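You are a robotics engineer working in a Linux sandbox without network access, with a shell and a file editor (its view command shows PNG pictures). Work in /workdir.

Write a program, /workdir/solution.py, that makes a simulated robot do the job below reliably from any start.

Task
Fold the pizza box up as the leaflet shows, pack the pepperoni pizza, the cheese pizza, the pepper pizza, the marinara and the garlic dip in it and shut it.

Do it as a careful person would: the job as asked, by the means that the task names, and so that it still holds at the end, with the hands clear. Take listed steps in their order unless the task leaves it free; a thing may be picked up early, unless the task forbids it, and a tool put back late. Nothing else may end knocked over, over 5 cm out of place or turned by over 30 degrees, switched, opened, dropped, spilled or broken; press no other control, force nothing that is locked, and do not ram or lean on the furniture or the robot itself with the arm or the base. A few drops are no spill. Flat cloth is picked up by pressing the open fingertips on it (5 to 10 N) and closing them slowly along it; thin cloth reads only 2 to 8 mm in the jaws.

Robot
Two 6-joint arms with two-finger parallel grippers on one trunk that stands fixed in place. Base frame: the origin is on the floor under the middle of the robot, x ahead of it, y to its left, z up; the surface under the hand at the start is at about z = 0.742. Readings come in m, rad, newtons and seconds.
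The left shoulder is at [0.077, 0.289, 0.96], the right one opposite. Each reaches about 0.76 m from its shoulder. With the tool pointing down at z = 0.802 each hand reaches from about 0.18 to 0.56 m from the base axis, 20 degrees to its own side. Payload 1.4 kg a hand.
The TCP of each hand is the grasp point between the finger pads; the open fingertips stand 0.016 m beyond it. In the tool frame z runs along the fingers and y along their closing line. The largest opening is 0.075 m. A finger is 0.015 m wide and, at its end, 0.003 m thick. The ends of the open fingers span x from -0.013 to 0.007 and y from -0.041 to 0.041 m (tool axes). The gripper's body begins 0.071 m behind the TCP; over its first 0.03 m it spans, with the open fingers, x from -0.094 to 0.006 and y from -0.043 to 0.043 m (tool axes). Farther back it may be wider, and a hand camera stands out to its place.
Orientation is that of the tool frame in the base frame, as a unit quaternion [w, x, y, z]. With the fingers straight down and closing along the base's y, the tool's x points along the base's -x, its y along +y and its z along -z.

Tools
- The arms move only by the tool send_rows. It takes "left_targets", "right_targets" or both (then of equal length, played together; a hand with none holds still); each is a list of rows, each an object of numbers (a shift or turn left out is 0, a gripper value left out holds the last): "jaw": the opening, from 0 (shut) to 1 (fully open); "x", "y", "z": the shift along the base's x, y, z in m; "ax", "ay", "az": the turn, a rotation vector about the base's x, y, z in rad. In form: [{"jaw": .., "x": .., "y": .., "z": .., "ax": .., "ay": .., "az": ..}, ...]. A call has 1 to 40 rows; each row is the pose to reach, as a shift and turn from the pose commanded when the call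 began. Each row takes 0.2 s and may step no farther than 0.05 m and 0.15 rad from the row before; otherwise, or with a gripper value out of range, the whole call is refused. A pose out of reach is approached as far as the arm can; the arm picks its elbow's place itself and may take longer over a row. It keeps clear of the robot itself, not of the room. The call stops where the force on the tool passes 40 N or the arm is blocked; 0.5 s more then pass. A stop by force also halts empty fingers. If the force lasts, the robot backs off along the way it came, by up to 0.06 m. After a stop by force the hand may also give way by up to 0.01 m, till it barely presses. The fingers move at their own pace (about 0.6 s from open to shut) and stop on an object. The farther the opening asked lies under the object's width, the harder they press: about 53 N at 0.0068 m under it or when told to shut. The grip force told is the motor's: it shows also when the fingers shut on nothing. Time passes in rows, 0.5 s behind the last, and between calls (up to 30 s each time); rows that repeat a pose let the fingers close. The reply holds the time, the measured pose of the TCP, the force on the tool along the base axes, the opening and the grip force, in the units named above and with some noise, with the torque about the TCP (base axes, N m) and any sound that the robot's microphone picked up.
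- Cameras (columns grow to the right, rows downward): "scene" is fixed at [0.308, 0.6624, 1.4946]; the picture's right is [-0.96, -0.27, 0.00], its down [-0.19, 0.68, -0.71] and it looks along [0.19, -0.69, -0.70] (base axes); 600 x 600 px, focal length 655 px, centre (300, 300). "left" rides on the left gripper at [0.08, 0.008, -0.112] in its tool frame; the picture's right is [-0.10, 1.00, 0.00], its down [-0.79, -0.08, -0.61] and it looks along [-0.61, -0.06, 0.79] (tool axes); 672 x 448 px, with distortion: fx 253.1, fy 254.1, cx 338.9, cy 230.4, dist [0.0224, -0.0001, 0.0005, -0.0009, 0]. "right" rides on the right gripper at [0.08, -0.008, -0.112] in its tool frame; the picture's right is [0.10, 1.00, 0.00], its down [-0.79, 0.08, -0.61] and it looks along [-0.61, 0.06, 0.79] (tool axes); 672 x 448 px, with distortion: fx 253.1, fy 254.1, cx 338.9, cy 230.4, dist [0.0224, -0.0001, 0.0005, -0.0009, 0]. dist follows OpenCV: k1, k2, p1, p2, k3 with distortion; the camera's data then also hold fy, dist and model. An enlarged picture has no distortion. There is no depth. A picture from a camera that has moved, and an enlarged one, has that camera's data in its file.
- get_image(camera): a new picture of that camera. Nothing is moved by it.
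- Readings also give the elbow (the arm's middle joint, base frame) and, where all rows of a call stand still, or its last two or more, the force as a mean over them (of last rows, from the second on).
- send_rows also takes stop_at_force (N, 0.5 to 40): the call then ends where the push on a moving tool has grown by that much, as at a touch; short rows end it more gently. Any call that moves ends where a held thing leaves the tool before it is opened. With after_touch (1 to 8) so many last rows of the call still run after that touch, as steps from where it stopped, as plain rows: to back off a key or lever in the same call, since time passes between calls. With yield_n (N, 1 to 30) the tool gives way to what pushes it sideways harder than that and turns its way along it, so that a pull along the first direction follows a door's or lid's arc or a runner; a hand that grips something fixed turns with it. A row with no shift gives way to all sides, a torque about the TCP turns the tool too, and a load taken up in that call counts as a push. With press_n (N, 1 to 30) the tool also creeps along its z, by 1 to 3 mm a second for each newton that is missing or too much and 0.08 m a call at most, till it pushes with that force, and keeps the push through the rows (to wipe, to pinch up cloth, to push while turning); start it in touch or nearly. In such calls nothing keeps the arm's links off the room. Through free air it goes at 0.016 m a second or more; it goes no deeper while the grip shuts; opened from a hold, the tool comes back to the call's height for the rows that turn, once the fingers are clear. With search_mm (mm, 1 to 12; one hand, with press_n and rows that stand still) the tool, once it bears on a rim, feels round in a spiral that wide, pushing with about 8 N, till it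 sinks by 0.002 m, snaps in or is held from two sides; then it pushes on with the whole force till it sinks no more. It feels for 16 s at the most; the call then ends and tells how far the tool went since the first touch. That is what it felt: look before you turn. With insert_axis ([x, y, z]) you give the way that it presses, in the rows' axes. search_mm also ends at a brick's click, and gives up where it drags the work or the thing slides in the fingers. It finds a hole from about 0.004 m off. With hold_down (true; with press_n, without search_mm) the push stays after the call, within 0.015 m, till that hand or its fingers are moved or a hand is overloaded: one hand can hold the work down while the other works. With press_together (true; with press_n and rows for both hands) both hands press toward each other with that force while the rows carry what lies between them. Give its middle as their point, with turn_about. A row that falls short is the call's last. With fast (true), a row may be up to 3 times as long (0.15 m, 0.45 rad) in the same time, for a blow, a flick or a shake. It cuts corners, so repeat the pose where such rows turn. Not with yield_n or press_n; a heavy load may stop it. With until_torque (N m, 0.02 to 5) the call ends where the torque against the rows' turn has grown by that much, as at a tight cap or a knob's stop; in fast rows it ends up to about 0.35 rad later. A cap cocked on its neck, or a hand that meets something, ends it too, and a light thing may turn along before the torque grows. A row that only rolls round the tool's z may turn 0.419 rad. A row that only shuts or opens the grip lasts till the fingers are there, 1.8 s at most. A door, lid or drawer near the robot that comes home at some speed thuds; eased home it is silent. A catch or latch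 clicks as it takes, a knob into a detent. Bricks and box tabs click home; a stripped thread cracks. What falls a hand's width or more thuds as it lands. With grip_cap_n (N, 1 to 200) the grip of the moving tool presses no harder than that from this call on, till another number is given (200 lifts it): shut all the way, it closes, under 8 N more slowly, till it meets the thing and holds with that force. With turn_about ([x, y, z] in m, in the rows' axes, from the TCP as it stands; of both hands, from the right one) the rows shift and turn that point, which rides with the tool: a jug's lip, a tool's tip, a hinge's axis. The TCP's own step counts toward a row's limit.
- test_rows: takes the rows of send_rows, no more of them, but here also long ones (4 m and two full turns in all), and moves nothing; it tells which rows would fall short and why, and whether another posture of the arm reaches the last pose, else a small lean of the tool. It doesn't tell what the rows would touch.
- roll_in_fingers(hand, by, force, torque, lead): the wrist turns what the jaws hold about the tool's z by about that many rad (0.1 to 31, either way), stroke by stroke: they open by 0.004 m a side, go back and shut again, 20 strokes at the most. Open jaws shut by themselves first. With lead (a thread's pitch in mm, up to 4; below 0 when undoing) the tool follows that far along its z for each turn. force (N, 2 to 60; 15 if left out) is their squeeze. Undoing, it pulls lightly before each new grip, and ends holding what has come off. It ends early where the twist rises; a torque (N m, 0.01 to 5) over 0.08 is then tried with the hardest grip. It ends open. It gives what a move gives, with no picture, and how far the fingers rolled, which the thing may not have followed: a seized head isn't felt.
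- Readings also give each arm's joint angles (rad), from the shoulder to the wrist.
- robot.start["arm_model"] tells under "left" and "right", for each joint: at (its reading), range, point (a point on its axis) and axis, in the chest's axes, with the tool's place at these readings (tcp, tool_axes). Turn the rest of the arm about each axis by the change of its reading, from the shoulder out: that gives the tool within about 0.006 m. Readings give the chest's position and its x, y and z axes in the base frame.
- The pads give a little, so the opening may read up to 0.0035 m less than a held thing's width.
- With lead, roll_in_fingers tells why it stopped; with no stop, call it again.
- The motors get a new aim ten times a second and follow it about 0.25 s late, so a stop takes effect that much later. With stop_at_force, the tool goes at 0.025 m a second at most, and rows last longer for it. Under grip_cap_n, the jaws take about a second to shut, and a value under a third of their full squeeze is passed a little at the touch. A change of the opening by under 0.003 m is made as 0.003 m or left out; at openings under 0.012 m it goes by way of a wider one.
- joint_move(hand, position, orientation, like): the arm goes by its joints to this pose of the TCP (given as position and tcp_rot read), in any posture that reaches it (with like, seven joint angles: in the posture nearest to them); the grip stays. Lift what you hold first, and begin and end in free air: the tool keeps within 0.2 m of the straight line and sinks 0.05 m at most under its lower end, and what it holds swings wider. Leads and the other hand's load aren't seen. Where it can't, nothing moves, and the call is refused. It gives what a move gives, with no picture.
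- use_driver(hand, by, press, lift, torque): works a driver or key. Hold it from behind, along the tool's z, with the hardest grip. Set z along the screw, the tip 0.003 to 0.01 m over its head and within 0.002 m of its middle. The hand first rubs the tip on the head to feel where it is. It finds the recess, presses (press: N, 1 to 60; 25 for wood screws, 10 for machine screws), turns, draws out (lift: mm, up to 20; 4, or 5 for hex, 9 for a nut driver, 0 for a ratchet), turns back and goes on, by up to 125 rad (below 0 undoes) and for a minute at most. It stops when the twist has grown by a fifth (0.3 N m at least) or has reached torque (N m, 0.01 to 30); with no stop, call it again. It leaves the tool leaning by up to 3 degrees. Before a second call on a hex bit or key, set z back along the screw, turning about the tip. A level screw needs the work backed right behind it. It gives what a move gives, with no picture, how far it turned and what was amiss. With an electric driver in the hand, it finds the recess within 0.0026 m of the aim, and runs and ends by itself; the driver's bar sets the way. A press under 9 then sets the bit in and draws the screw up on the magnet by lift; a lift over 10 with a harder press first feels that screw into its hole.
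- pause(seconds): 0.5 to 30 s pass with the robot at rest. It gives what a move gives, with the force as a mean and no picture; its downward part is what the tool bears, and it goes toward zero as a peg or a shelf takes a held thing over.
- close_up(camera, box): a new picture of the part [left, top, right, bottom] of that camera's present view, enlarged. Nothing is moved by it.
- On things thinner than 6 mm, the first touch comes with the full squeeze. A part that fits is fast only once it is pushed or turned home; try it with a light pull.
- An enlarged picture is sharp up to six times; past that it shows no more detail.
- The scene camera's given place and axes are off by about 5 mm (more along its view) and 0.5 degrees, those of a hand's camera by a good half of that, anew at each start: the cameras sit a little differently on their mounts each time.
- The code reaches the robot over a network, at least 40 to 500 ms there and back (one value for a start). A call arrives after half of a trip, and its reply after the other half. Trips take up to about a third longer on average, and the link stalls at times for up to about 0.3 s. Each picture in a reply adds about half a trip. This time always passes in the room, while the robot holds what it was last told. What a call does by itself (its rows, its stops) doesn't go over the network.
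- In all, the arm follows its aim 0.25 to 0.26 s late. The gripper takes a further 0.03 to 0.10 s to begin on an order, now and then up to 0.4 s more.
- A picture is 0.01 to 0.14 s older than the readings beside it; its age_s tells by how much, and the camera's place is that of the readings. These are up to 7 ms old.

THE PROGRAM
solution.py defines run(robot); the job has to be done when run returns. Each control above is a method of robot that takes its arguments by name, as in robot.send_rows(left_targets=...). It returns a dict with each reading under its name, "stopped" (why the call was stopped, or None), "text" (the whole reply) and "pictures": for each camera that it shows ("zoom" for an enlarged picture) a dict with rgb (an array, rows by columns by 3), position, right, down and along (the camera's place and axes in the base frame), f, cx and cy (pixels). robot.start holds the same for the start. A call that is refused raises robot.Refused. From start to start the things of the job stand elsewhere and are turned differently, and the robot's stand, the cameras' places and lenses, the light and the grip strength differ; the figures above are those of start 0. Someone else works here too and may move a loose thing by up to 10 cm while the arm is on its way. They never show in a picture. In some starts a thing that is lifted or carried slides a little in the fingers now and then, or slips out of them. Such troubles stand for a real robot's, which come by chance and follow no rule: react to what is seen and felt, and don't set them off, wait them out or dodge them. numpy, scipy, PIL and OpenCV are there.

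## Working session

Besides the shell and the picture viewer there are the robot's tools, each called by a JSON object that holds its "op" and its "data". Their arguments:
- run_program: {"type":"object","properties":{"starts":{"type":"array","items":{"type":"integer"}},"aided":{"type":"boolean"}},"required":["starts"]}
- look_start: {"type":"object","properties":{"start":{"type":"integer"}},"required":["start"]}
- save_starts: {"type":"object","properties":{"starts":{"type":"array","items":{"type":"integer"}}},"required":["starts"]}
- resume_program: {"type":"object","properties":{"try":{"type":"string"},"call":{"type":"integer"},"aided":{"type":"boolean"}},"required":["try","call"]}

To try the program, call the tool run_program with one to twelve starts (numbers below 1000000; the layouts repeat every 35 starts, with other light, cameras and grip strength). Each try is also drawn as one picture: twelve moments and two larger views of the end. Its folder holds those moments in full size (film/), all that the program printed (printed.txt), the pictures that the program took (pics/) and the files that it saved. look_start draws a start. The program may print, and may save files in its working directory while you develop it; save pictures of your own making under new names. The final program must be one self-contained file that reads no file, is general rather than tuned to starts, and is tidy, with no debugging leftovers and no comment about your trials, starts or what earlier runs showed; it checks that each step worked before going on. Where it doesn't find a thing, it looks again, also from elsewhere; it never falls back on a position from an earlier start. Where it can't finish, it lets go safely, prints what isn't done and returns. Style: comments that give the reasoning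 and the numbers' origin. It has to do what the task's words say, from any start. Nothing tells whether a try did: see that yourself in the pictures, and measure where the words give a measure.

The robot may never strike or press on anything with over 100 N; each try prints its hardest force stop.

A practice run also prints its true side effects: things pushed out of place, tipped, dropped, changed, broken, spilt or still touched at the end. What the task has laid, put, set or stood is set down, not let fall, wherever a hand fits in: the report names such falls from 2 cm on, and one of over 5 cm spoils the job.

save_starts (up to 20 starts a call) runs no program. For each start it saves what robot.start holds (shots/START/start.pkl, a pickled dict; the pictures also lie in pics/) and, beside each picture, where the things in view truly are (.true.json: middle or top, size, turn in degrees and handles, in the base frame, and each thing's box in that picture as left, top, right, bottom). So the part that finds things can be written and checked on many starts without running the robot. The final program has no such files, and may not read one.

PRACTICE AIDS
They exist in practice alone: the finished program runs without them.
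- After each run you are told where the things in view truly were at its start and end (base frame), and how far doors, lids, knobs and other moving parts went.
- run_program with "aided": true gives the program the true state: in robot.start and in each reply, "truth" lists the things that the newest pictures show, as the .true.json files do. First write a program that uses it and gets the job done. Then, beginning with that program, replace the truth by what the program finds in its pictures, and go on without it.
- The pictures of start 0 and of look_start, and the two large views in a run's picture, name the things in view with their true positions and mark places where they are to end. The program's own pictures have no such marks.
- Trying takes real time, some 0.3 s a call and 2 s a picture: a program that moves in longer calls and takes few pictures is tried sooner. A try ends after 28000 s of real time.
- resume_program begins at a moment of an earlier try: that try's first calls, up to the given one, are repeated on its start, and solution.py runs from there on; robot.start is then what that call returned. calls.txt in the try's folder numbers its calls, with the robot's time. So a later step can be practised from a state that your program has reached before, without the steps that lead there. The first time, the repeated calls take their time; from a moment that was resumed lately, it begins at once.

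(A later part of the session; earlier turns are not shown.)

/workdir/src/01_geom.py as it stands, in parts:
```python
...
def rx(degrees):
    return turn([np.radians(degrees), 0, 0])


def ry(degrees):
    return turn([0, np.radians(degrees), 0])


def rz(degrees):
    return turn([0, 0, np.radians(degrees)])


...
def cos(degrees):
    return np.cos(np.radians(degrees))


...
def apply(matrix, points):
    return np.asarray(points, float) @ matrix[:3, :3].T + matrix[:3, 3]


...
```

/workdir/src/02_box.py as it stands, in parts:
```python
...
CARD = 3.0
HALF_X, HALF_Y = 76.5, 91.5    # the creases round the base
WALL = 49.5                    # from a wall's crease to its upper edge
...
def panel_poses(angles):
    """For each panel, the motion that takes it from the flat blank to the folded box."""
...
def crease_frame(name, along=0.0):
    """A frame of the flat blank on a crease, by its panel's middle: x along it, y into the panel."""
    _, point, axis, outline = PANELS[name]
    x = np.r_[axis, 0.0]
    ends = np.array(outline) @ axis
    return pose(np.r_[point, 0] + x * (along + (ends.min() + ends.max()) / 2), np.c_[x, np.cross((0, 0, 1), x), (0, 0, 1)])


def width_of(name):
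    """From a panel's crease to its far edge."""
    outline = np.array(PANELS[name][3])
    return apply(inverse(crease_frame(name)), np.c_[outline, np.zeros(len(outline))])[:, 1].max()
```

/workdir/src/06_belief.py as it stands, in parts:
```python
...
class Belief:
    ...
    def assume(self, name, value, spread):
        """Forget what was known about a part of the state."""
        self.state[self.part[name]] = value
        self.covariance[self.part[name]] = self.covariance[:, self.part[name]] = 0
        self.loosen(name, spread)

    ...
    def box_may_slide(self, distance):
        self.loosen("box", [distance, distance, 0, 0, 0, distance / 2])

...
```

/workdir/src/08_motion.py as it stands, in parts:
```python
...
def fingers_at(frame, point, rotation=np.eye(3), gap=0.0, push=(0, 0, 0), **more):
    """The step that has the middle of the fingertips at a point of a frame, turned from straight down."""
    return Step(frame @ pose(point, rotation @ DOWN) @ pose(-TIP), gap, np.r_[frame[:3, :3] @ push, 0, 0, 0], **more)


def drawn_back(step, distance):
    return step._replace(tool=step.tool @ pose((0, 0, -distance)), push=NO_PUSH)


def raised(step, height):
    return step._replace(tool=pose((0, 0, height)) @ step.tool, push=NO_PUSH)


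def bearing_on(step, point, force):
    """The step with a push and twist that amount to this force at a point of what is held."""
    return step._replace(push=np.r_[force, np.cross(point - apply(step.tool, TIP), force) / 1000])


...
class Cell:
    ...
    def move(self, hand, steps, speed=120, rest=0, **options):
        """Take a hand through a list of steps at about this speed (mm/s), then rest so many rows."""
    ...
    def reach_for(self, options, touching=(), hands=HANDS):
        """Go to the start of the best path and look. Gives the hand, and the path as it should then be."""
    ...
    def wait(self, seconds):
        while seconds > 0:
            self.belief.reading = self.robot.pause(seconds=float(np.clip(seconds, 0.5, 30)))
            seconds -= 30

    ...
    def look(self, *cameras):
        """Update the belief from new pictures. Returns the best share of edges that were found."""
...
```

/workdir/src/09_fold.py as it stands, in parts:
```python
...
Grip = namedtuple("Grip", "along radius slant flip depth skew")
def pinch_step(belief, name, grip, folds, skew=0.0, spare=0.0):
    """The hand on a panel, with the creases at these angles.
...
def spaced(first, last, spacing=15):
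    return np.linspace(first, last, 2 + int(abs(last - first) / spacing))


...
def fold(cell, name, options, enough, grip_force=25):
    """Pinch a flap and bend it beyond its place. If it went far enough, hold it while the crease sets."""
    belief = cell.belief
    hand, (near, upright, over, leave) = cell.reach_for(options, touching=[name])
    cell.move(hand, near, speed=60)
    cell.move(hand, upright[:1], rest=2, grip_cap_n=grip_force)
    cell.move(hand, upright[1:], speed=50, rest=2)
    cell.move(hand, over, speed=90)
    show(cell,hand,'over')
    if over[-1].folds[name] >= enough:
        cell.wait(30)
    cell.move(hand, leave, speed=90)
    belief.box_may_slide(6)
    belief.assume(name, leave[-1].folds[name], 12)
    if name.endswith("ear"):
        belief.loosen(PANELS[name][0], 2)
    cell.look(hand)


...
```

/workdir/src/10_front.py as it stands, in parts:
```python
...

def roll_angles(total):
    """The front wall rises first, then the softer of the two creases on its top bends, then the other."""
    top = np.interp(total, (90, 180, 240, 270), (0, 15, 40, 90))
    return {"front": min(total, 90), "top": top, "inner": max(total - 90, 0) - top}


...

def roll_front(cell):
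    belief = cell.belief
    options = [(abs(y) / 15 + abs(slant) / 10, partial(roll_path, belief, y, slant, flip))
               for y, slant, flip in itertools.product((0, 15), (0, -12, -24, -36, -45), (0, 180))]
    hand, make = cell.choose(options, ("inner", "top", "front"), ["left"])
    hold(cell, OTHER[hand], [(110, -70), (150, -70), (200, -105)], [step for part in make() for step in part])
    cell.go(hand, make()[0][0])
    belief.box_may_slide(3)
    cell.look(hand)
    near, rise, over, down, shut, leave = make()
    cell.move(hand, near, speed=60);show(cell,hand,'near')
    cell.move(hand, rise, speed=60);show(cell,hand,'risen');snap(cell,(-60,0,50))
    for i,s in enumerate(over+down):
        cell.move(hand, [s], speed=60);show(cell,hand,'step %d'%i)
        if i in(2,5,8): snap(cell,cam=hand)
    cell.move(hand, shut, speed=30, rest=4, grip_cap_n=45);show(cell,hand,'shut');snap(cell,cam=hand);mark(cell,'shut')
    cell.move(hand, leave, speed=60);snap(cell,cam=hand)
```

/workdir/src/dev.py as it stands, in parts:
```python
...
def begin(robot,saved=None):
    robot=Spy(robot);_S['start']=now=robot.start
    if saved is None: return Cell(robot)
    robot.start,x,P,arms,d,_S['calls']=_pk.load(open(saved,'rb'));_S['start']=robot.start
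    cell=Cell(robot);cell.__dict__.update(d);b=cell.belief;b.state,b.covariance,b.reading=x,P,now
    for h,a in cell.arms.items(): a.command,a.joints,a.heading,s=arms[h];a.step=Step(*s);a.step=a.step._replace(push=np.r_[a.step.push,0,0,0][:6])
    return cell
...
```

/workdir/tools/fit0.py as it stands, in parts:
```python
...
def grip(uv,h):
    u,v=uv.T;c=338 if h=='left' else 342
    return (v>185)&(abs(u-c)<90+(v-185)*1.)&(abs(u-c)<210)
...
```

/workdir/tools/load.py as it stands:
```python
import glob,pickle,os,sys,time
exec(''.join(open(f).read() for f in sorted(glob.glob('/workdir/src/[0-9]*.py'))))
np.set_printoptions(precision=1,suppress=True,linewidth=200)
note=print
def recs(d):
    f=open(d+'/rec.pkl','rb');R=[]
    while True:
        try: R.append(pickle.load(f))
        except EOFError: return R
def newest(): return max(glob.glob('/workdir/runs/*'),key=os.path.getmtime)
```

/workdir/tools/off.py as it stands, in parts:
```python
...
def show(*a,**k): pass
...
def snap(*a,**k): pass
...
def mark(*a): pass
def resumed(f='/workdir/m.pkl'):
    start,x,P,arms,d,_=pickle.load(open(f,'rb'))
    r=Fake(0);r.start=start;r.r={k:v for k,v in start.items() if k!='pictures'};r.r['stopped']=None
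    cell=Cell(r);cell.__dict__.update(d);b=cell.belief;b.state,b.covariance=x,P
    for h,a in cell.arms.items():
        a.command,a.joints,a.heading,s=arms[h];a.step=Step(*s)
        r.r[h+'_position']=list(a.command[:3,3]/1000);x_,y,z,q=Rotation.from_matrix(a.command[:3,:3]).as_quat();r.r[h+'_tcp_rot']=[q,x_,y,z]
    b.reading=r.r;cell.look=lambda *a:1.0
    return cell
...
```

View /workdir/v/m.png

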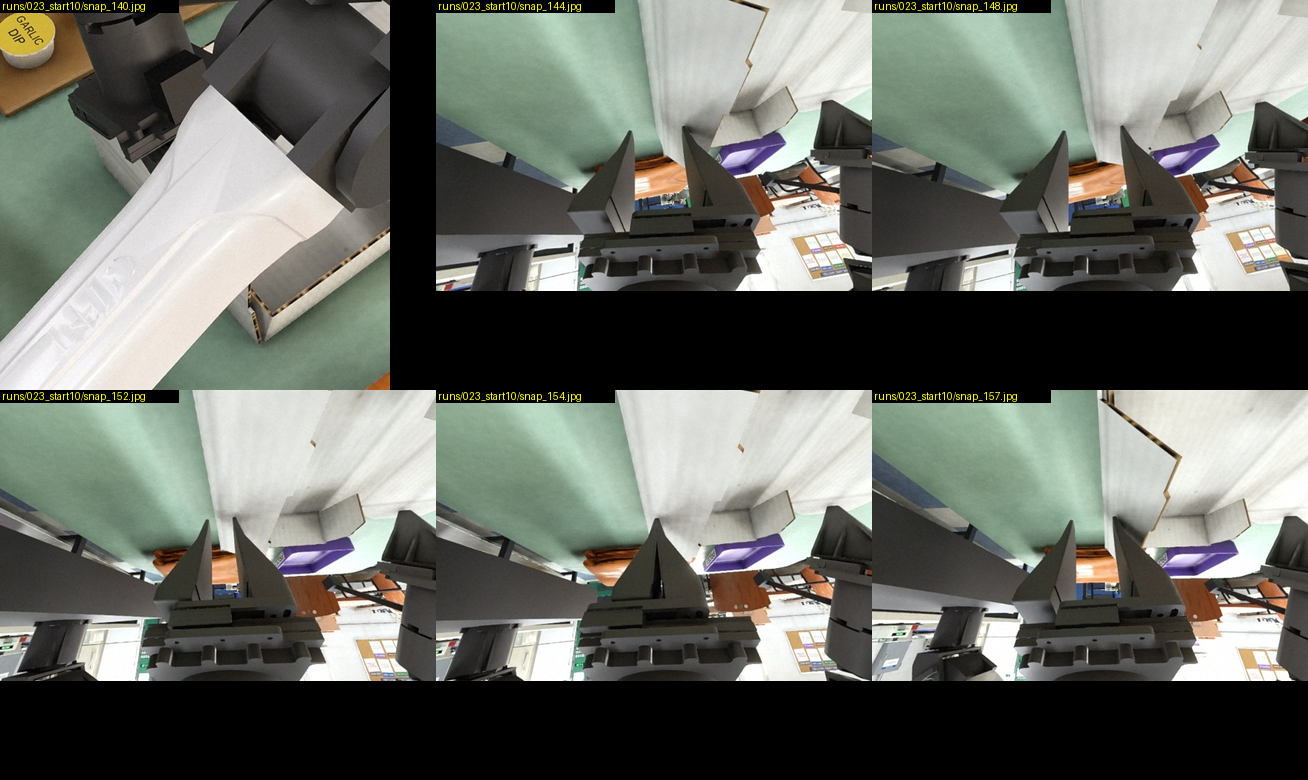

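```bash
cd /workdir
cp runs/019_start10/mark_sides.pkl m.pkl && cat > exp.py <<'EOF'
@guarded
def run(robot):
    cell=begin(robot,'/workdir/m.pkl');b=cell.belief
    for name,far,t in(('left',138,60),('left',138,150),('right',148,2),('right',148,30),('right',156,30)):
        options=[(0,partial(fold_path,b,name,Grip(0,WALL,0,flip,17,0),far,{})) for flip in(0,180)]
        h,(near,up,over,leave)=cell.reach_for(options,[name,'base'],['right'])
        cell.move(h,near);cell.move(h,up,rest=2,grip_cap_n=50);cell.move(h,over,speed=90);show(cell,h,'over');cell.wait(t);show(cell,h,'held')
        cell.move(h,leave,speed=90);b.box_may_slide(5);b.assume(name,85,10);cell.look(h)
EOF
./dry | tail -4; ./mk
```

```text
Traceback (most recent call last):
ValueError: operands could not be broadcast together with shapes (6,) (3,) 
chose right 0.0 fold_path (left (0 50 0 0 17 0) 138 {})
  > room 18(J3@0) trunk 57@1 other 228@0 card 26@1 clutter 36@13 /15
```

{"op": "resume_program", "data": {"try": "019_start10", "call": 48, "aided": true}}

```text
start 10: the program ran to its end; ended at 404 s after 21 calls; force stops 0; side effects: none; picture: runs/024_start10/film.png
truly, at the start (base frame, m): pizza box middle [0.381, -0.158, 0.737], turned -94.0 degrees; pepperoni pizza middle [0.582, 0.08, 0.753], turned -96.0 degrees; pizza box inside top [0.383, -0.158, 0.738], turned -94.0 degrees; cheese pizza middle [0.509, 0.088, 0.753], turned -94.0 degrees; pepper pizza middle [0.435, 0.096, 0.753], turned -97.0 degrees; marinara middle [0.368, 0.144, 0.754], turned -96.0 degrees; garlic dip middle [0.359, 0.065, 0.754], turned -96.0 degrees; orange t-shirt middle [0.399, 0.347, 0.762], its own corners (two of the hem, then the upper outer ends) [[0.416, 0.289,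 0.741], [0.373, 0.32, 0.737], [0.434, 0.352, 0.736], [0.254, 0.362, 0.742]], the middle of its top edge [0.366, 0.391, 0.737], 20% lying open; pizza box left front ear middle [0.286, -0.036, 0.737], turned to -0.0 degrees (shut 90.0, open 0.0); pizza box wall top middle [0.252, -0.15, 0.737], turned to -0.0 degrees (shut 90.0, open 0.0); pizza box front wall middle [0.28, -0.152, 0.737], turned to -0.0 degrees (shut 90.0, open 0.0); pizza box inner wall middle [0.225, -0.148, 0.737], turned to 0.0 degrees (shut 90.0, open 0.0); wooden serving board middle [0.468, 0.093, 0.739], turned -96.0 degrees; pizza box left side middle [0.388, -0.042, 0.737], turned to 0.0 degrees (shut 90.0, open 0.0); pizza box right front ear middle [0.271, -0.268, 0.737], turned to -0.0 degrees (shut 90.0, open 0.0); yo-yo middle [0.592, 0.209, 0.751], turned -96.0 degrees
truly, at the end (base frame, m): pizza box middle [0.387, -0.156, 0.737], turned -94.0 degrees; pepperoni pizza middle [0.582, 0.08, 0.753], turned -96.0 degrees; pizza box inside top [0.389, -0.156, 0.738], turned -94.0 degrees; cheese pizza middle [0.509, 0.088, 0.753], turned -94.0 degrees; pepper pizza middle [0.435, 0.096, 0.753], turned -97.0 degrees; marinara middle [0.368, 0.144, 0.754], turned -96.0 degrees; garlic dip middle [0.359, 0.065, 0.754], turned -96.0 degrees; pizza box left side middle [0.393, -0.061, 0.761], turned to 81.9 degrees (shut 90.0, open 0.0); pizza box left front ear middle [0.291, -0.054, 0.761], turned to -1.2 degrees (shut 90.0, open 0.0); pizza box left back ear middle [0.494, -0.067, 0.761], turned to -1.1 degrees (shut 90.0, open 0.0); pizza box front wall middle [0.286, -0.149, 0.737], turned to 0.2 degrees (shut 90.0, open 0.0); pizza box back wall middle [0.488, -0.163, 0.737], turned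 to -0.0 degrees (shut 90.0, open 0.0); pizza box wall top middle [0.258, -0.147, 0.737], turned to -0.0 degrees (shut 90.0, open 0.0); orange t-shirt middle [0.399, 0.347, 0.762], its own corners (two of the hem, then the upper outer ends) [[0.416, 0.289, 0.741], [0.373, 0.32, 0.737], [0.434, 0.352, 0.736], [0.254, 0.362, 0.742]], the middle of its top edge [0.366, 0.391, 0.737], 20% lying open; wooden serving board middle [0.468, 0.093, 0.739], turned -96.0 degrees; pizza box inner wall middle [0.231, -0.146, 0.737], turned to -0.0 degrees (shut 90.0, open 0.0)
truly, parts that move: pizza box left front ear turns from 90 (shut) to 0 (open) degrees: -0 at the start, -4.1 to -0 on the way, -1.2 at the end; pizza box wall top turns from 90 (shut) to 0 (open) degrees: -0 at the start, -0 to -0 on the way, -0 at the end; pizza box front wall turns from 90 (shut) to 0 (open) degrees: -0 at the start, -0 to 0.2 on the way, 0.2 at the end; pizza box inner wall turns from 90 (shut) to 0 (open) degrees: 0 at the start, 0 to 0 on the way, -0 at the end; pizza box left side turns from 90 (shut) to 0 (open) degrees: 0 at the start, 0 to 137.4 on the way, 81.9 at the end; pizza box right front ear turns from 90 (shut) to 0 (open) degrees: -0 at the start, -1.3 to -0 on the way, -1.3 at the end; pizza box right side turns from 90 (shut) to 0 (open) degrees: 80.6 at the start, 80.3 to 80.6 on the way, 80.3 at the end; pizza box right back ear turns from 90 (shut) to 0 (open) degrees: -1.3 at the start, -1.3 to -1.3 on the way, -1.3 at the end
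```

```bash
cd /workdir && ./last | grep -v chose
```

```text
runs/024_start10
  look 050_right q=0.89 E [ 383.9 -149.2  736.4   -3.7] L=80 R=79 T L=81 box=(384 -153 737 y-4 t0)
#53 over r tip [-0.5 66.9 23. ] err [-0.5 -0.5  1.2] F [1.5 0.8 1.3] gap 2.2/54 T L=137 lbe=-3 lfe=-3 R=80
#55 held r tip [-0.7 66.8 22.9] err [-0.7 -0.6  1.2] F [0.5 0.4 1.4] gap 2.2/52 T lbe=-4 lfe=-4
  look 057_right q=0.88 E [ 384.1 -150.1  736.3   -3.6] L=81 R=79 T L=82 lbe=0 lfe=0 box=(384 -155 737 y-4 t0)
  look 059_right q=0.90 E [ 383.9 -150.5  736.4   -3.6] L=81 R=79 T L=82 box=(384 -155 737 y-4 t0)
#62 over r tip [ 0.2 67.  23.4] err [ 0.2 -0.4  1.6] F [-1.2  0.9  1.3] gap 2.2/54 T L=137 box=(387 -154 737 y-4 t0)
#67 held r tip [ 0.2 66.9 23.3] err [ 0.2 -0.5  1.6] F [0.3 0.3 1. ] gap 2.2/53 T lbe=-3 lfe=-3
  look 069_right q=0.88 E [ 387.7 -151.4  736.3   -3.7] L=82 R=79 T L=82 lbe=0 lfe=0 box=(387 -156 737 y-4 t0)
Traceback (most recent call last):
  File "solution.py", line 1372, in run
    try: f(robot)
         ~^^^^^^^
  File "solution.py", line 1381, in run
    h,(near,up,over,leave)=cell.reach_for(options,[name,'base'],['right'])
                           ~~~~~~~~~~~~~~^^^^^^^^^^^^^^^^^^^^^^^^^^^^^^^^^
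  File "solution.py", line 971, in reach_for
    hand, make = self.choose(options, touching, hands)
                 ~~~~~~~~~~~^^^^^^^^^^^^^^^^^^^^^^^^^^
  File "solution.py", line 965, in choose
    raise Trouble("no arm can get there")
<run_path>.Trouble: no arm can get there

0
```

```bash
cd /workdir && sed -i 's/a.step=Step(\*s)$/a.step=Step(*s);a.step=a.step._replace(push=np.r_[a.step.push,0,0,0][:6])/' tools/off.py && sed -i "s/(('left',138,60).*/(('left',146,30),('left',155,30),('right',155,30)):/; s/Grip(0,WALL,0,flip,17,0),far,{})) for flip in(0,180)/Grip(0,WALL,sl,flip,20,0),far,{})) for flip in(0,180) for sl in(0,15,-15)/; s/,\['right'\])/)/" exp.py && ./dry; ./mk
```

```text
chose right 0.0 fold_path (left (0 50 0 0 20 0) 146 {})
  > room 18(J3@0) trunk 57@1 other 228@0 card 22@8 clutter 35@1 /16
chose right 0.2 fold_path (left (0 50 -15 0 20 0) 155 {})
  > room 27(J3@0) trunk 67@9 other 242@0 card 7@8 clutter 24@8 /16
chose right 0.2 fold_path (right (0 50 15 180 20 0) 155 {})
  > room 9(J4@9) trunk 62@10 other 288@9 card 6@9 clutter 24@1 /17
```

{"op": "resume_program", "data": {"try": "019_start10", "call": 48, "aided": true}}

```text
start 10: the program ran to its end; ended at 300 s after 24 calls; force stops 0; side effects: none; picture: runs/025_start10/film.png
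truly, at the start (base frame, m): pizza box middle [0.381, -0.158, 0.737], turned -94.0 degrees; pepperoni pizza middle [0.582, 0.08, 0.753], turned -96.0 degrees; pizza box inside top [0.383, -0.158, 0.738], turned -94.0 degrees; cheese pizza middle [0.509, 0.088, 0.753], turned -94.0 degrees; pepper pizza middle [0.435, 0.096, 0.753], turned -97.0 degrees; marinara middle [0.368, 0.144, 0.754], turned -96.0 degrees; garlic dip middle [0.359, 0.065, 0.754], turned -96.0 degrees; orange t-shirt middle [0.399, 0.347, 0.762], its own corners (two of the hem, then the upper outer ends) [[0.416, 0.289, 0.741], [0.373, 0.32, 0.737], [0.434, 0.352, 0.736], [0.254, 0.362, 0.742]], the middle of its top edge [0.366, 0.391, 0.737], 20% lying open; pizza box left front ear middle [0.286, -0.036, 0.737], turned to -0.0 degrees (shut 90.0, open 0.0); pizza box wall top middle [0.252, -0.15, 0.737], turned to -0.0 degrees (shut 90.0, open 0.0); pizza box front wall middle [0.28, -0.152, 0.737], turned to -0.0 degrees (shut 90.0, open 0.0); pizza box inner wall middle [0.225, -0.148, 0.737], turned to 0.0 degrees (shut 90.0, open 0.0); wooden serving board middle [0.468, 0.093, 0.739], turned -96.0 degrees; pizza box left side middle [0.388, -0.042, 0.737], turned to 0.0 degrees (shut 90.0, open 0.0); pizza box right front ear middle [0.271, -0.268, 0.737], turned to -0.0 degrees (shut 90.0, open 0.0); yo-yo middle [0.592, 0.209, 0.751], turned -96.0 degrees
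truly, at the end (base frame, m): pizza box middle [0.391, -0.151, 0.737], turned -94.0 degrees; pepperoni pizza middle [0.582, 0.08, 0.753], turned -96.0 degrees; pizza box inside top [0.393, -0.151, 0.738], turned -94.0 degrees; cheese pizza middle [0.509, 0.088, 0.753], turned -94.0 degrees; pepper pizza middle [0.435, 0.096, 0.753], turned -97.0 degrees; marinara middle [0.368, 0.144, 0.754], turned -96.0 degrees; garlic dip middle [0.359, 0.065, 0.754], turned -96.0 degrees; pizza box right side middle [0.385, -0.243, 0.761], turned to 90.1 degrees (shut 90.0, open 0.0); pizza box right front ear middle [0.284, -0.246, 0.761], turned to -20.1 degrees (shut 90.0, open 0.0); pizza box right back ear middle [0.484, -0.258, 0.761], turned to -20.3 degrees (shut 90.0, open 0.0); pizza box front wall middle [0.29, -0.145, 0.737], turned to 0.2 degrees (shut 90.0, open 0.0); pizza box back wall middle [0.492, -0.157, 0.737], turned to -0.0 degrees (shut 90.0, open 0.0); pizza box wall top middle [0.262, -0.143, 0.737], turned to -0.0 degrees (shut 90.0, open 0.0); orange t-shirt middle [0.399, 0.347, 0.762], its own corners (two of the hem, then the upper outer ends) [[0.416, 0.289, 0.741], [0.373, 0.32, 0.737], [0.434, 0.352, 0.736], [0.254, 0.362, 0.742]], the middle of its top edge [0.366, 0.391, 0.737], 20% lying open; pizza box left side middle [0.397, -0.061, 0.761], turned to 91.5 degrees (shut 90.0, open 0.0); pizza box inner wall middle [0.235, -0.142, 0.737], turned to -0.0 degrees (shut 90.0, open 0.0)
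truly, parts that move: pizza box left front ear turns from 90 (shut) to 0 (open) degrees: -0 at the start, -49 to -0 on the way, -26.5 at the end; pizza box wall top turns from 90 (shut) to 0 (open) degrees: -0 at the start, -0 to -0 on the way, -0 at the end; pizza box front wall turns from 90 (shut) to 0 (open) degrees: -0 at the start, -0 to 0.3 on the way, 0.2 at the end; pizza box inner wall turns from 90 (shut) to 0 (open) degrees: 0 at the start, 0 to 0 on the way, -0 at the end; pizza box left side turns from 90 (shut) to 0 (open) degrees: 0 at the start, 0 to 153.4 on the way, 91.5 at the end; pizza box right front ear turns from 90 (shut) to 0 (open) degrees: -0 at the start, -38.5 to -0 on the way, -20.1 at the end; pizza box right side turns from 90 (shut) to 0 (open) degrees: 80.6 at the start, 79.5 to 150.6 on the way, 90.1 at the end; pizza box right back ear turns from 90 (shut) to 0 (open) degrees: -1.3 at the start, -39 to -1.3 on the way, -20.3 at the end
```

```bash
cd /workdir && ./last | grep -v chose
```

```text
runs/025_start10
  look 050_right q=0.89 E [ 383.9 -149.1  736.5   -3.7] L=80 R=79 T L=81 box=(384 -153 737 y-4 t0)
#53 over r tip [ 1.5 67.4 22.9] err [1.5 0.4 6.4] F [ 0.2 -0.7  6.2] gap 2.7/53 T L=141 lbe=-6 lfe=-6 R=80 box=(386 -153 739 y-4 t1)
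#54 held r tip [ 1.  67.  20.4] err [ 1.  -0.1  3.9] F [ 0.5 -0.3  2.6] gap 2.2/53 T L=144 lbe=-18 lfe=-18 box=(385 -153 738 y-4 t1)
  look 056_right q=0.87 E [ 384.7 -149.7  736.5   -3.6] L=85 R=79 T L=86 lbe=-7 lfe=-6 R=80 box=(384 -154 737 y-4 t0)
  look 058_right q=0.81 E [ 385.1 -149.8  736.6   -3.7] L=85 R=79 T L=86 lbe=-7 lfe=-6 box=(384 -154 737 y-4 t0)
#61 over r tip [ 9.  66.6 21.7] err [3.9 2.5 9. ] F [-2.9 -0.4  7.5] gap 4.3/53 T L=146 lbe=-17 lfe=-17 box=(393 -153 739 y-5 t1)
#62 held r tip [ 7.6 64.9 18.6] err [2.5 0.8 5.8] F [0.4 0.6 3.1] gap 2.1/53 T L=153 lbe=-49 lfe=-49 box=(392 -152 740 y-4 t2)
  look 064_right q=0.84 E [ 388.8 -150.1  736.6   -3.6] L=102 R=79 T L=92 lbe=-27 lfe=-26 R=80 box=(389 -154 737 y-4 t0)
  look 066_right q=0.63 E [ 389.1 -150.   736.5   -3.9] L=102 R=80 T R=80 box=(389 -154 737 y-4 t0)
#69 over r tip [  9.1 -62.4  30.4] err [ 3.9  1.8 17.6] F [-2.  -2.2  7.6] gap 3.4/53 T R=144 rbe=-11 rfe=-11 box=(397 -149 744 y-3 t5)
#70 held r tip [  8.1 -62.1  22.4] err [3.  2.  9.7] F [-0.3 -0.6  2.5] gap 2.2/52 T R=151 rbe=-39 rfe=-38 box=(396 -150 742 y-4 t3)
  look 072_right q=0.59 E [ 391.9 -137.4  736.7   -3.4] L=102 R=77 T L=92 R=90 rbe=-20 rfe=-20 box=(391 -151 737 y-4 t0)
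0
```

```bash
cd /workdir
python3 - <<'EOF'
p='/workdir/src/10_front.py';s=open(p).read()
s=s[:s.index('def roll_angles')]+'''def hook_path(belief, grip, farthest):
    first, final = belief["inner"], 0.6 * farthest

    def step(angle):
        step = pinch_step(belief, "inner", grip, {"front": 0, "top": 0, "inner": angle})
        return bearing_on(step, apply(belief.box, crease_frame("inner")[:3, 3]), (0, 0, -10))

    around = pinch_step(belief, "inner", grip, {}, grip.skew, 18)
    upright = [pinch_step(belief, "inner", grip, {"inner": first + grip.skew - skew}, skew) for skew in spaced(grip.skew, 0)]
    over = [step(angle) for angle in spaced(90, farthest)]
    rest = {"front": 15, "top": 0, "inner": final}
    free = pinch_step(belief, "inner", grip, rest, spare=30)
    return ([drawn_back(around, grip.depth + 20), around], upright, over,
            [step(100), pinch_step(belief, "inner", grip, rest), free, drawn_back(free, grip.depth + 20)])


def hook_inner_wall(cell):
    belief = cell.belief
    skew = 90 - belief["front"] - belief["top"] - belief["inner"]
    options = [(abs(along) / 15 + abs(slant) / 10 + less / 2,
                partial(hook_path, belief, Grip(along, width_of("inner"), slant, flip, 17 / cos(slant), skew), 140 - less))
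               for along, slant, flip, less in itertools.product((0, -15, 15), (0, -15, 15, -28, 28), (0, 180), (0, 10, 20))]
    fold(cell, "inner", options, 0)


def roll_path(belief, y, slant, flip):
    radius = 30

    def step(angles, force, spare=None, lean=0, off=0, **more):
        """The finger on the lid's side pushes the inner wall on; the other one backs the front wall."""
        folds = dict(zip(("front", "top", "inner"), angles))
        panel = panel_poses({**belief.angles, **folds})["inner"]
        point = apply(panel, (-132.5 - radius, y, -CARD / 2 - off))
        gap = 0 if spare is None else point[0] + HALF_X + CARD / 2 + spare
        return fingers_at(belief.box, point - ry(lean) @ (gap / 2, 0, 0), ry(lean) @ rx(slant) @ rz(90 + flip), gap,
                          force * panel[:3, 2], folds=folds, **more)

    now = np.array([belief["front"], belief["top"], belief["inner"]])
    behind = step(now, 0, lean=-10, off=15)
    near = [raised(behind, 45), behind]
    rise = [step(angles, 2, lean=-10) for angles in np.linspace(now, (60, 2, now[2] + 10), 4)]
    over = [step(angles, 3, 25, -8) for angles in ((75, 3, 92), (85, 4, 96), (87, 5, 108))]
    down = [step((88, 8, 116), 4, 8, -8), step((90, 20, 115), 5, 1, -4), step((90, 40, 110), 5, 0)]
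    shut = [step((90, 90, 90), 0, 0, squeeze=True)]
    free = shut[0]._replace(gap=35, squeeze=False)
    return near, rise, over, down, shut, [free, drawn_back(free, 55)]


'''+s[s.index('def roll_front'):].replace("if i in(2,5,8)","if i in(1,3,5)").replace(";snap(cell,(-60,0,50))",";snap(cell,cam=hand)")
open(p,'w').write(s)
p='/workdir/src/09_fold.py';s=open(p).read()
s=s.replace('''    belief.assume(name, leave[-1].folds[name], 12)
''','''    for crease, angle in leave[-1].folds.items():
        belief.assume(crease, angle, 12 if crease == name else 7)
''')
open(p,'w').write(s)
EOF
cp runs/023_start10/mark_slid.pkl m.pkl && cat > exp.py <<'EOF'
@guarded
def run(robot):
    cell=begin(robot,'/workdir/m.pkl');b=cell.belief
    hook_inner_wall(cell);mark(cell,'hook')
    roll_front(cell);mark(cell,'roll')
EOF
./dry; ./mk
```

```text
chose right 28.6 hook_path ((0 47 0 0 17 65) 130)
  > room 13(J4@11) trunk 29@1 other 283@15 card 0@2 clutter 59@11 /16
chose left 1.7 roll_path (0 -12 180)
  > room 7(J3@11) trunk 30@1 other 54@0 card 14@12 clutter 78@13 /15
hold right 9.4 [110.  -70.    2.6] [ 0.   0.5 -0.9]
```

{"op": "resume_program", "data": {"try": "023_start10", "call": 133, "aided": true}}

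```text
start 10: the program ran to its end; ended at 554 s after 32 calls; force stops 0; side effects: pz box back is still touched; picture: runs/026_start10/film.png
truly, at the start (base frame, m): pizza box middle [0.381, -0.158, 0.737], turned -94.0 degrees; pepperoni pizza middle [0.582, 0.08, 0.753], turned -96.0 degrees; pizza box inside top [0.383, -0.158, 0.738], turned -94.0 degrees; cheese pizza middle [0.509, 0.088, 0.753], turned -94.0 degrees; pepper pizza middle [0.435, 0.096, 0.753], turned -97.0 degrees; marinara middle [0.368, 0.144, 0.754], turned -96.0 degrees; garlic dip middle [0.359, 0.065, 0.754], turned -96.0 degrees; orange t-shirt middle [0.399, 0.347, 0.762], its own corners (two of the hem, then the upper outer ends) [[0.416, 0.289, 0.741], [0.373, 0.32, 0.737], [0.434, 0.352, 0.736], [0.254, 0.362, 0.742]], the middle of its top edge [0.366, 0.391, 0.737], 20% lying open; pizza box left front ear middle [0.286, -0.036, 0.737], turned to -0.0 degrees (shut 90.0, open 0.0); pizza box wall top middle [0.252, -0.15, 0.737], turned to -0.0 degrees (shut 90.0, open 0.0); pizza box front wall middle [0.28, -0.152, 0.737], turned to -0.0 degrees (shut 90.0, open 0.0); pizza box inner wall middle [0.225, -0.148, 0.737], turned to 0.0 degrees (shut 90.0, open 0.0); wooden serving board middle [0.468, 0.093, 0.739], turned -96.0 degrees; pizza box left side middle [0.388, -0.042, 0.737], turned to 0.0 degrees (shut 90.0, open 0.0); pizza box right front ear middle [0.271, -0.268, 0.737], turned to -0.0 degrees (shut 90.0, open 0.0); yo-yo middle [0.592, 0.209, 0.751], turned -96.0 degrees
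truly, at the end (base frame, m): pizza box middle [0.408, -0.155, 0.737], turned -94.0 degrees; pepperoni pizza middle [0.582, 0.08, 0.753], turned -96.0 degrees; pizza box inside top [0.41, -0.155, 0.738], turned -94.0 degrees; cheese pizza middle [0.509, 0.088, 0.753], turned -94.0 degrees; pepper pizza middle [0.435, 0.096, 0.753], turned -97.0 degrees; marinara middle [0.368, 0.144, 0.754], turned -96.0 degrees; garlic dip middle [0.359, 0.065, 0.754], turned -96.0 degrees; pizza box right back ear middle [0.484, -0.23, 0.766], turned to 75.3 degrees (shut 90.0, open 0.0); pizza box inner wall middle [0.276, -0.147, 0.773], turned to 74.3 degrees (shut 90.0, open 0.0); pizza box left front ear middle [0.332, -0.081, 0.766], turned to 75.3 degrees (shut 90.0, open 0.0); pizza box front wall middle [0.308, -0.149, 0.742], turned to 12.2 degrees (shut 90.0, open 0.0); pizza box back wall middle [0.509, -0.162, 0.737], turned to -0.0 degrees (shut 90.0, open 0.0); pizza box wall top middle [0.28, -0.147, 0.748], turned to 0.7 degrees (shut 90.0, open 0.0); pizza box right front ear middle [0.326, -0.217, 0.766], turned to 80.8 degrees (shut 90.0, open 0.0); pizza box right lid wing middle [0.601, -0.274, 0.737], turned to 0.1 degrees (shut 90.0, open 0.0); pizza box right side middle [0.402, -0.251, 0.761], turned to 79.9 degrees (shut 90.0, open 0.0)
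truly, parts that move: pizza box left front ear turns from 90 (shut) to 0 (open) degrees: -0 at the start, -0 to 75.6 on the way, 75.3 at the end; pizza box wall top turns from 90 (shut) to 0 (open) degrees: -0 at the start, -0 to 13.9 on the way, 0.7 at the end; pizza box front wall turns from 90 (shut) to 0 (open) degrees: -0 at the start, -0 to 26.5 on the way, 12.2 at the end; pizza box inner wall turns from 90 (shut) to 0 (open) degrees: 0 at the start, 0 to 125.5 on the way, 74.3 at the end; pizza box left side turns from 90 (shut) to 0 (open) degrees: 0 at the start, 0 to 78.5 on the way, 78.5 at the end; pizza box right front ear turns from 90 (shut) to 0 (open) degrees: -0 at the start, -0 to 81 on the way, 80.8 at the end; pizza box left back ear turns from 90 (shut) to 0 (open) degrees: 81.3 at the start, 80.8 to 81.3 on the way, 80.8 at the end; pizza box back wall turns from 90 (shut) to 0 (open) degrees: -0.3 at the start, -0.3 to -0 on the way, -0 at the end
```

```bash
cd /workdir && ./last 3 0.6 'snap*'
```

```text
runs/026_start10
chose right 28.6 hook_path ((0 47 0 0 17 65) 130)
  look 135_right q=0.78 E [ 409.7 -152.3  736.6   -3.6] front=26 L=79 lbe=81 lfe=74 R=80 rbe=75 rfe=82 T front=25 L=78 lbe=81 lfe=76 R=80 rbe=76 rfe=81 box=(410 -156 737 y-4 t0)
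#139 over r tip [-112.5    0.5   19.7] err [ 0.9  0.5 -3.1] F [-2.7 -2.8  7.9] gap 2.4/28 T front=0 inner=124 lfe=75 rbe=75 top=7 box=(408 -155 738 y-4 t1)
  look 142_right q=0.74 E [ 409.1 -153.6  736.6   -3.7] front=10 inner=74 L=78 lbe=81 lfe=74 R=80 rbe=75 rfe=82 T front=9 inner=75 L=78 lbe=81 lfe=75 R=80 rbe=75 rfe=81 top=0 box=(408 -155 737 y-4 t0)
MARK hook call 143 t 520.20
chose left 1.4 roll_path (0 -12 180)
hold right 7.8 [110.  -70.    2.6] [ 0.   0.5 -0.9]
  look 147_left q=0.73 E [ 410.2 -157.3  737.    -3.7] front=9 inner=74 L=78 lbe=81 lfe=74 R=80 rbe=75 rfe=82 T front=9 inner=75 lbe=81 lfe=75 R=80 rbe=75 rfe=81 box=(408 -155 737 y-4 t0)
#148 near l tip [-152.2   -0.6   37.9] err [-0.6 -0.6  0.8] F [0.3 0.3 0.1] gap 0.0/41 
#149 risen l tip [-82.8   3.4  62.8] err [-2.6  3.4 -3.7] F [-1.3  0.5  0.5] gap 0.0/41 T front=16 inner=83
  snap 150 T inner=78
#151 step 0 l tip [-83.2   6.8  47.7] err [ -1.2   6.8 -10.2] F [-2.2  3.4 -0.3] gap 41.7/0 T inner=75
#152 step 1 l tip [-83.1   6.7  40.8] err [ -6.4   6.7 -10.2] F [ 0.4  1.3 -1.5] gap 51.7/0 
  snap 153 
#154 step 2 l tip [-87.1   8.7  31.2] err [-10.8   8.7 -12.2] F [-0.1  0.7 -0.1] gap 51.7/0 T front=15 inner=74
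#155 step 3 l tip [-90.9  10.3  20.6] err [-22.5  10.3 -18.3] F [-2.1  3.4 -0.5] gap 34.7/0 
  snap 156 
#157 step 4 l tip [-96.9   9.8  16.5] err [-31.4   9.8 -18. ] F [-1.9  4.5  0.7] gap 26.8/0 
#158 step 5 l tip [-102.3    7.6   15.6] err [-35.4   7.6 -13.6] F [-1.3  3.7  0.8] gap 23.8/0 
  snap 159 
#160 shut l tip [-79.8   0.2  10.4] err [-6.6  0.2 -8.9] F [ 0.1 -1.2 -0.6] gap 0.0/41 
  snap 161 
MARK shut call 162 t 550.20
  snap 164 T front=12
MARK roll call 165 t 553.90
0
```

View /workdir/v/m.png

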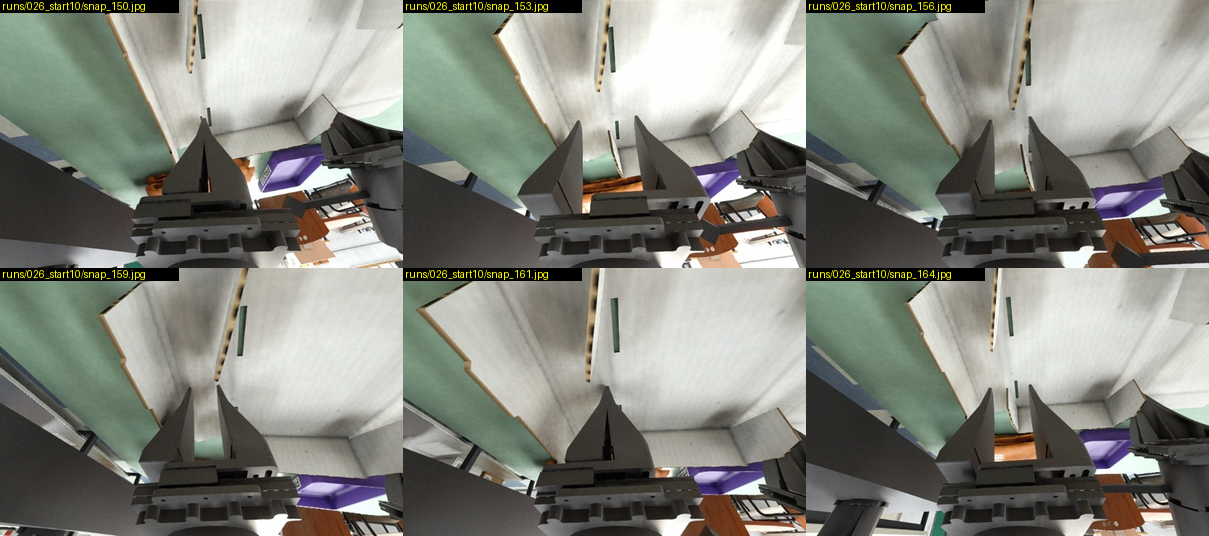

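```bash
cd /workdir && python3 - <<'EOF'
p='/workdir/src/10_front.py';s=open(p).read()
s=s.replace('''    radius = 30

    def step(angles, force, spare=None''','''    def step(angles, radius, force, spare=None''')
a=s.index('    behind = step(now');b=s.index('    free = shut[0]')
s=s[:a]+'''    behind = step(now, 14, 0, lean=-20, off=15)
    near = [raised(behind, 55), behind]
    rise = [step(angles, 14, 3, lean=-20) for angles in np.linspace(now, (60, 2, max(now[2] + 5, 65)), 4)]
    over = [step((75, 3, 85), 20, 4, 25, -12), step((83, 4, 95), 25, 4, 25, -8), step((85, 5, 110), 27, 4, 25, -8)]
    down = [step((88, 8, 116), 28, 5, 8, -8), step((90, 20, 115), 28, 6, 1, -4), step((90, 40, 110), 28, 6, 0, -2)]
    shut = [step((90, 90, 90), 28, 0, 0, -2, squeeze=True)]
'''+s[b:]
s=s.replace("cell.move(hand, rise, speed=60);show(cell,hand,'risen');snap(cell,cam=hand)\n    for i,s in enumerate(over+down):\n        cell.move(hand, [s], speed=60)","for i,s in enumerate(rise+over+down):\n        cell.move(hand, [s], speed=25)").replace("if i in(1,3,5)","if i in(3,5,7,9)")
open(p,'w').write(s)
EOF
cp runs/026_start10/mark_hook.pkl m.pkl && sed -i '/hook_inner/d' exp.py; ./dry; ./mk
```

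```text
chose left 5.2 roll_path (0 -12 180)
  > room 9(J3@11) trunk 5@1 other 41@0 card 14@12 clutter 77@1 /15
hold right 6.7 [ 200.  -105.     4.3] [ 0.4  0.2 -0.9]
```

{"op": "resume_program", "data": {"try": "026_start10", "call": 143, "aided": true}}

```text
start 10: the program ran to its end; ended at 558 s after 25 calls; force stops 0; side effects: pz box right dust is still touched; picture: runs/027_start10/film.png
truly, at the start (base frame, m): pizza box middle [0.381, -0.158, 0.737], turned -94.0 degrees; pepperoni pizza middle [0.582, 0.08, 0.753], turned -96.0 degrees; pizza box inside top [0.383, -0.158, 0.738], turned -94.0 degrees; cheese pizza middle [0.509, 0.088, 0.753], turned -94.0 degrees; pepper pizza middle [0.435, 0.096, 0.753], turned -97.0 degrees; marinara middle [0.368, 0.144, 0.754], turned -96.0 degrees; garlic dip middle [0.359, 0.065, 0.754], turned -96.0 degrees; orange t-shirt middle [0.399, 0.347, 0.762], its own corners (two of the hem, then the upper outer ends) [[0.416, 0.289, 0.741], [0.373, 0.32, 0.737], [0.434, 0.352, 0.736], [0.254, 0.362, 0.742]], the middle of its top edge [0.366, 0.391, 0.737], 20% lying open; pizza box left front ear middle [0.286, -0.036, 0.737], turned to -0.0 degrees (shut 90.0, open 0.0); pizza box wall top middle [0.252, -0.15, 0.737], turned to -0.0 degrees (shut 90.0, open 0.0); pizza box front wall middle [0.28, -0.152, 0.737], turned to -0.0 degrees (shut 90.0, open 0.0); pizza box inner wall middle [0.225, -0.148, 0.737], turned to 0.0 degrees (shut 90.0, open 0.0); wooden serving board middle [0.468, 0.093, 0.739], turned -96.0 degrees; pizza box left side middle [0.388, -0.042, 0.737], turned to 0.0 degrees (shut 90.0, open 0.0); pizza box right front ear middle [0.271, -0.268, 0.737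], turned to -0.0 degrees (shut 90.0, open 0.0); yo-yo middle [0.592, 0.209, 0.751], turned -96.0 degrees
truly, at the end (base frame, m): pizza box middle [0.409, -0.154, 0.737], turned -94.0 degrees; pepperoni pizza middle [0.582, 0.08, 0.753], turned -96.0 degrees; pizza box inside top [0.411, -0.154, 0.738], turned -94.0 degrees; cheese pizza middle [0.509, 0.088, 0.753], turned -94.0 degrees; marinara middle [0.368, 0.144, 0.754], turned -96.0 degrees; garlic dip middle [0.359, 0.065, 0.754], turned -96.0 degrees; pizza box right lid wing middle [0.602, -0.274, 0.737], turned to -0.0 degrees (shut 90.0, open 0.0); pizza box inner wall middle [0.291, -0.146, 0.78], turned to 89.7 degrees (shut 90.0, open 0.0); pizza box front wall middle [0.31, -0.147, 0.746], turned to 21.7 degrees (shut 90.0, open 0.0); pizza box wall top middle [0.284, -0.145, 0.756], turned to 1.4 degrees (shut 90.0, open 0.0); pizza box left front ear middle [0.334, -0.081, 0.766], turned to 76.3 degrees (shut 90.0, open 0.0); pizza box right front ear middle [0.327, -0.215, 0.766], turned to 81.9 degrees (shut 90.0, open 0.0); pizza box lid middle [0.606, -0.168, 0.737], turned to 0.0 degrees (shut 90.0, open 0.0); pizza box right back ear middle [0.484, -0.229, 0.765], turned to 75.3 degrees (shut 90.0, open 0.0); pizza box right side middle [0.403, -0.249, 0.761], turned to 80.7 degrees (shut 90.0, open 0.0); pizza box back wall middle [0.51, -0.161, 0.737], turned to -0.0 degrees (shut 90.0, open 0.0)
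truly, parts that move: pizza box left front ear turns from 90 (shut) to 0 (open) degrees: -0 at the start, -0 to 83.2 on the way, 76.3 at the end; pizza box wall top turns from 90 (shut) to 0 (open) degrees: -0 at the start, -0 to 13.9 on the way, 1.4 at the end; pizza box front wall turns from 90 (shut) to 0 (open) degrees: -0 at the start, -0 to 56.4 on the way, 21.7 at the end; pizza box inner wall turns from 90 (shut) to 0 (open) degrees: 0 at the start, 0 to 154.9 on the way, 89.7 at the end; pizza box left side turns from 90 (shut) to 0 (open) degrees: 0 at the start, 0 to 80.2 on the way, 80.2 at the end; pizza box right front ear turns from 90 (shut) to 0 (open) degrees: -0 at the start, -0 to 92.3 on the way, 81.9 at the end; pizza box right back ear turns from 90 (shut) to 0 (open) degrees: 75.7 at the start, 75.3 to 75.7 on the way, 75.3 at the end; pizza box right side turns from 90 (shut) to 0 (open) degrees: 80 at the start, 79.9 to 80.8 on the way, 80.7 at the end
```

```bash
cd /workdir && ./last 3 0.6 'snap*'
```

```text
runs/027_start10
chose left 5.2 roll_path (0 -12 180)
hold right 6.7 [ 200.  -105.     4.3] [ 0.4  0.2 -0.9]
  look 147_left q=0.71 E [ 410.9 -157.1  737.    -3.6] front=10 inner=75 L=78 lbe=81 lfe=74 R=80 rbe=75 rfe=82 T front=9 inner=75 lfe=75 rbe=75 rfe=81 box=(408 -155 737 y-4 t0)
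#148 near l tip [-150.1    0.5   21.8] err [-0.4  0.5  0.5] F [-0.2  1.3 -0.4] gap 0.0/41 
#149 step 0 l tip [-131.5    1.8   27.5] err [3.3 1.8 4.5] F [-3.5  3.7  1.3] gap 0.0/40 T front=14 inner=83
#150 step 1 l tip [-125.9    2.    35.8] err [-0.9  2.  -3.1] F [-2.8  0.2  0.5] gap 0.0/41 T front=22 inner=88
#151 step 2 l tip [-114.4    2.6   48.4] err [-3.4  2.6 -2.6] F [-3.   1.6  0.1] gap 0.0/41 T front=38 inner=90 top=3
#152 step 3 l tip [-109.8    3.7   48.8] err [-15.6   3.7  -9.7] F [-5.1  0.8  0.4] gap 0.0/41 T front=42 inner=95 top=4 box=(409 -155 737 y-4 t0)
  snap 153 
#154 step 4 l tip [-104.8    4.4   52.6] err [-17.7   4.4  -5.6] F [-5.8  3.8  4.5] gap 30.7/0 T front=48 inner=105 rfe=83 top=6 box=(409 -154 737 y-4 t0)
#155 step 5 l tip [-105.4    4.2   54.7] err [-25.2   4.2   1.6] F [-5.5  2.6  6. ] gap 44.4/0 T front=55 rfe=91
  snap 156 
#157 step 6 l tip [-106.4    3.5   54.3] err [-27.6   3.5   9.6] F [-3.  -0.1 11.9] gap 47.1/0 T front=56 rfe=92
#158 step 7 l tip [-113.1    3.4   50.1] err [-43.8   3.4  10. ] F [-4.   1.8  9.3] gap 32.9/0 T front=40 inner=109 rfe=77
  snap 159 
#160 step 8 l tip [-118.9    2.8   24. ] err [-52.7   2.8 -12. ] F [-3.7  1.7  2.3] gap 24.8/0 T front=11 inner=147 rfe=82 top=7
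#161 step 9 l tip [-118.5    2.6   23.5] err [-51.    2.6  -7. ] F [-3.5  2.4  2.9] gap 20.6/0 T front=9 top=6
  snap 162 T lfe=82
#163 shut l tip [-95.7  -0.2  21.3] err [-22.6  -0.2   0.2] F [-0.6 -1.5  1.7] gap 0.0/12 T front=10 inner=155 lfe=83 R=81 rfe=83 top=7
  snap 164 
MARK shut call 165 t 555.00
  snap 167 T front=22 inner=90 L=80 lfe=76 rfe=82 top=0
MARK roll call 168 t 558.40
0
```

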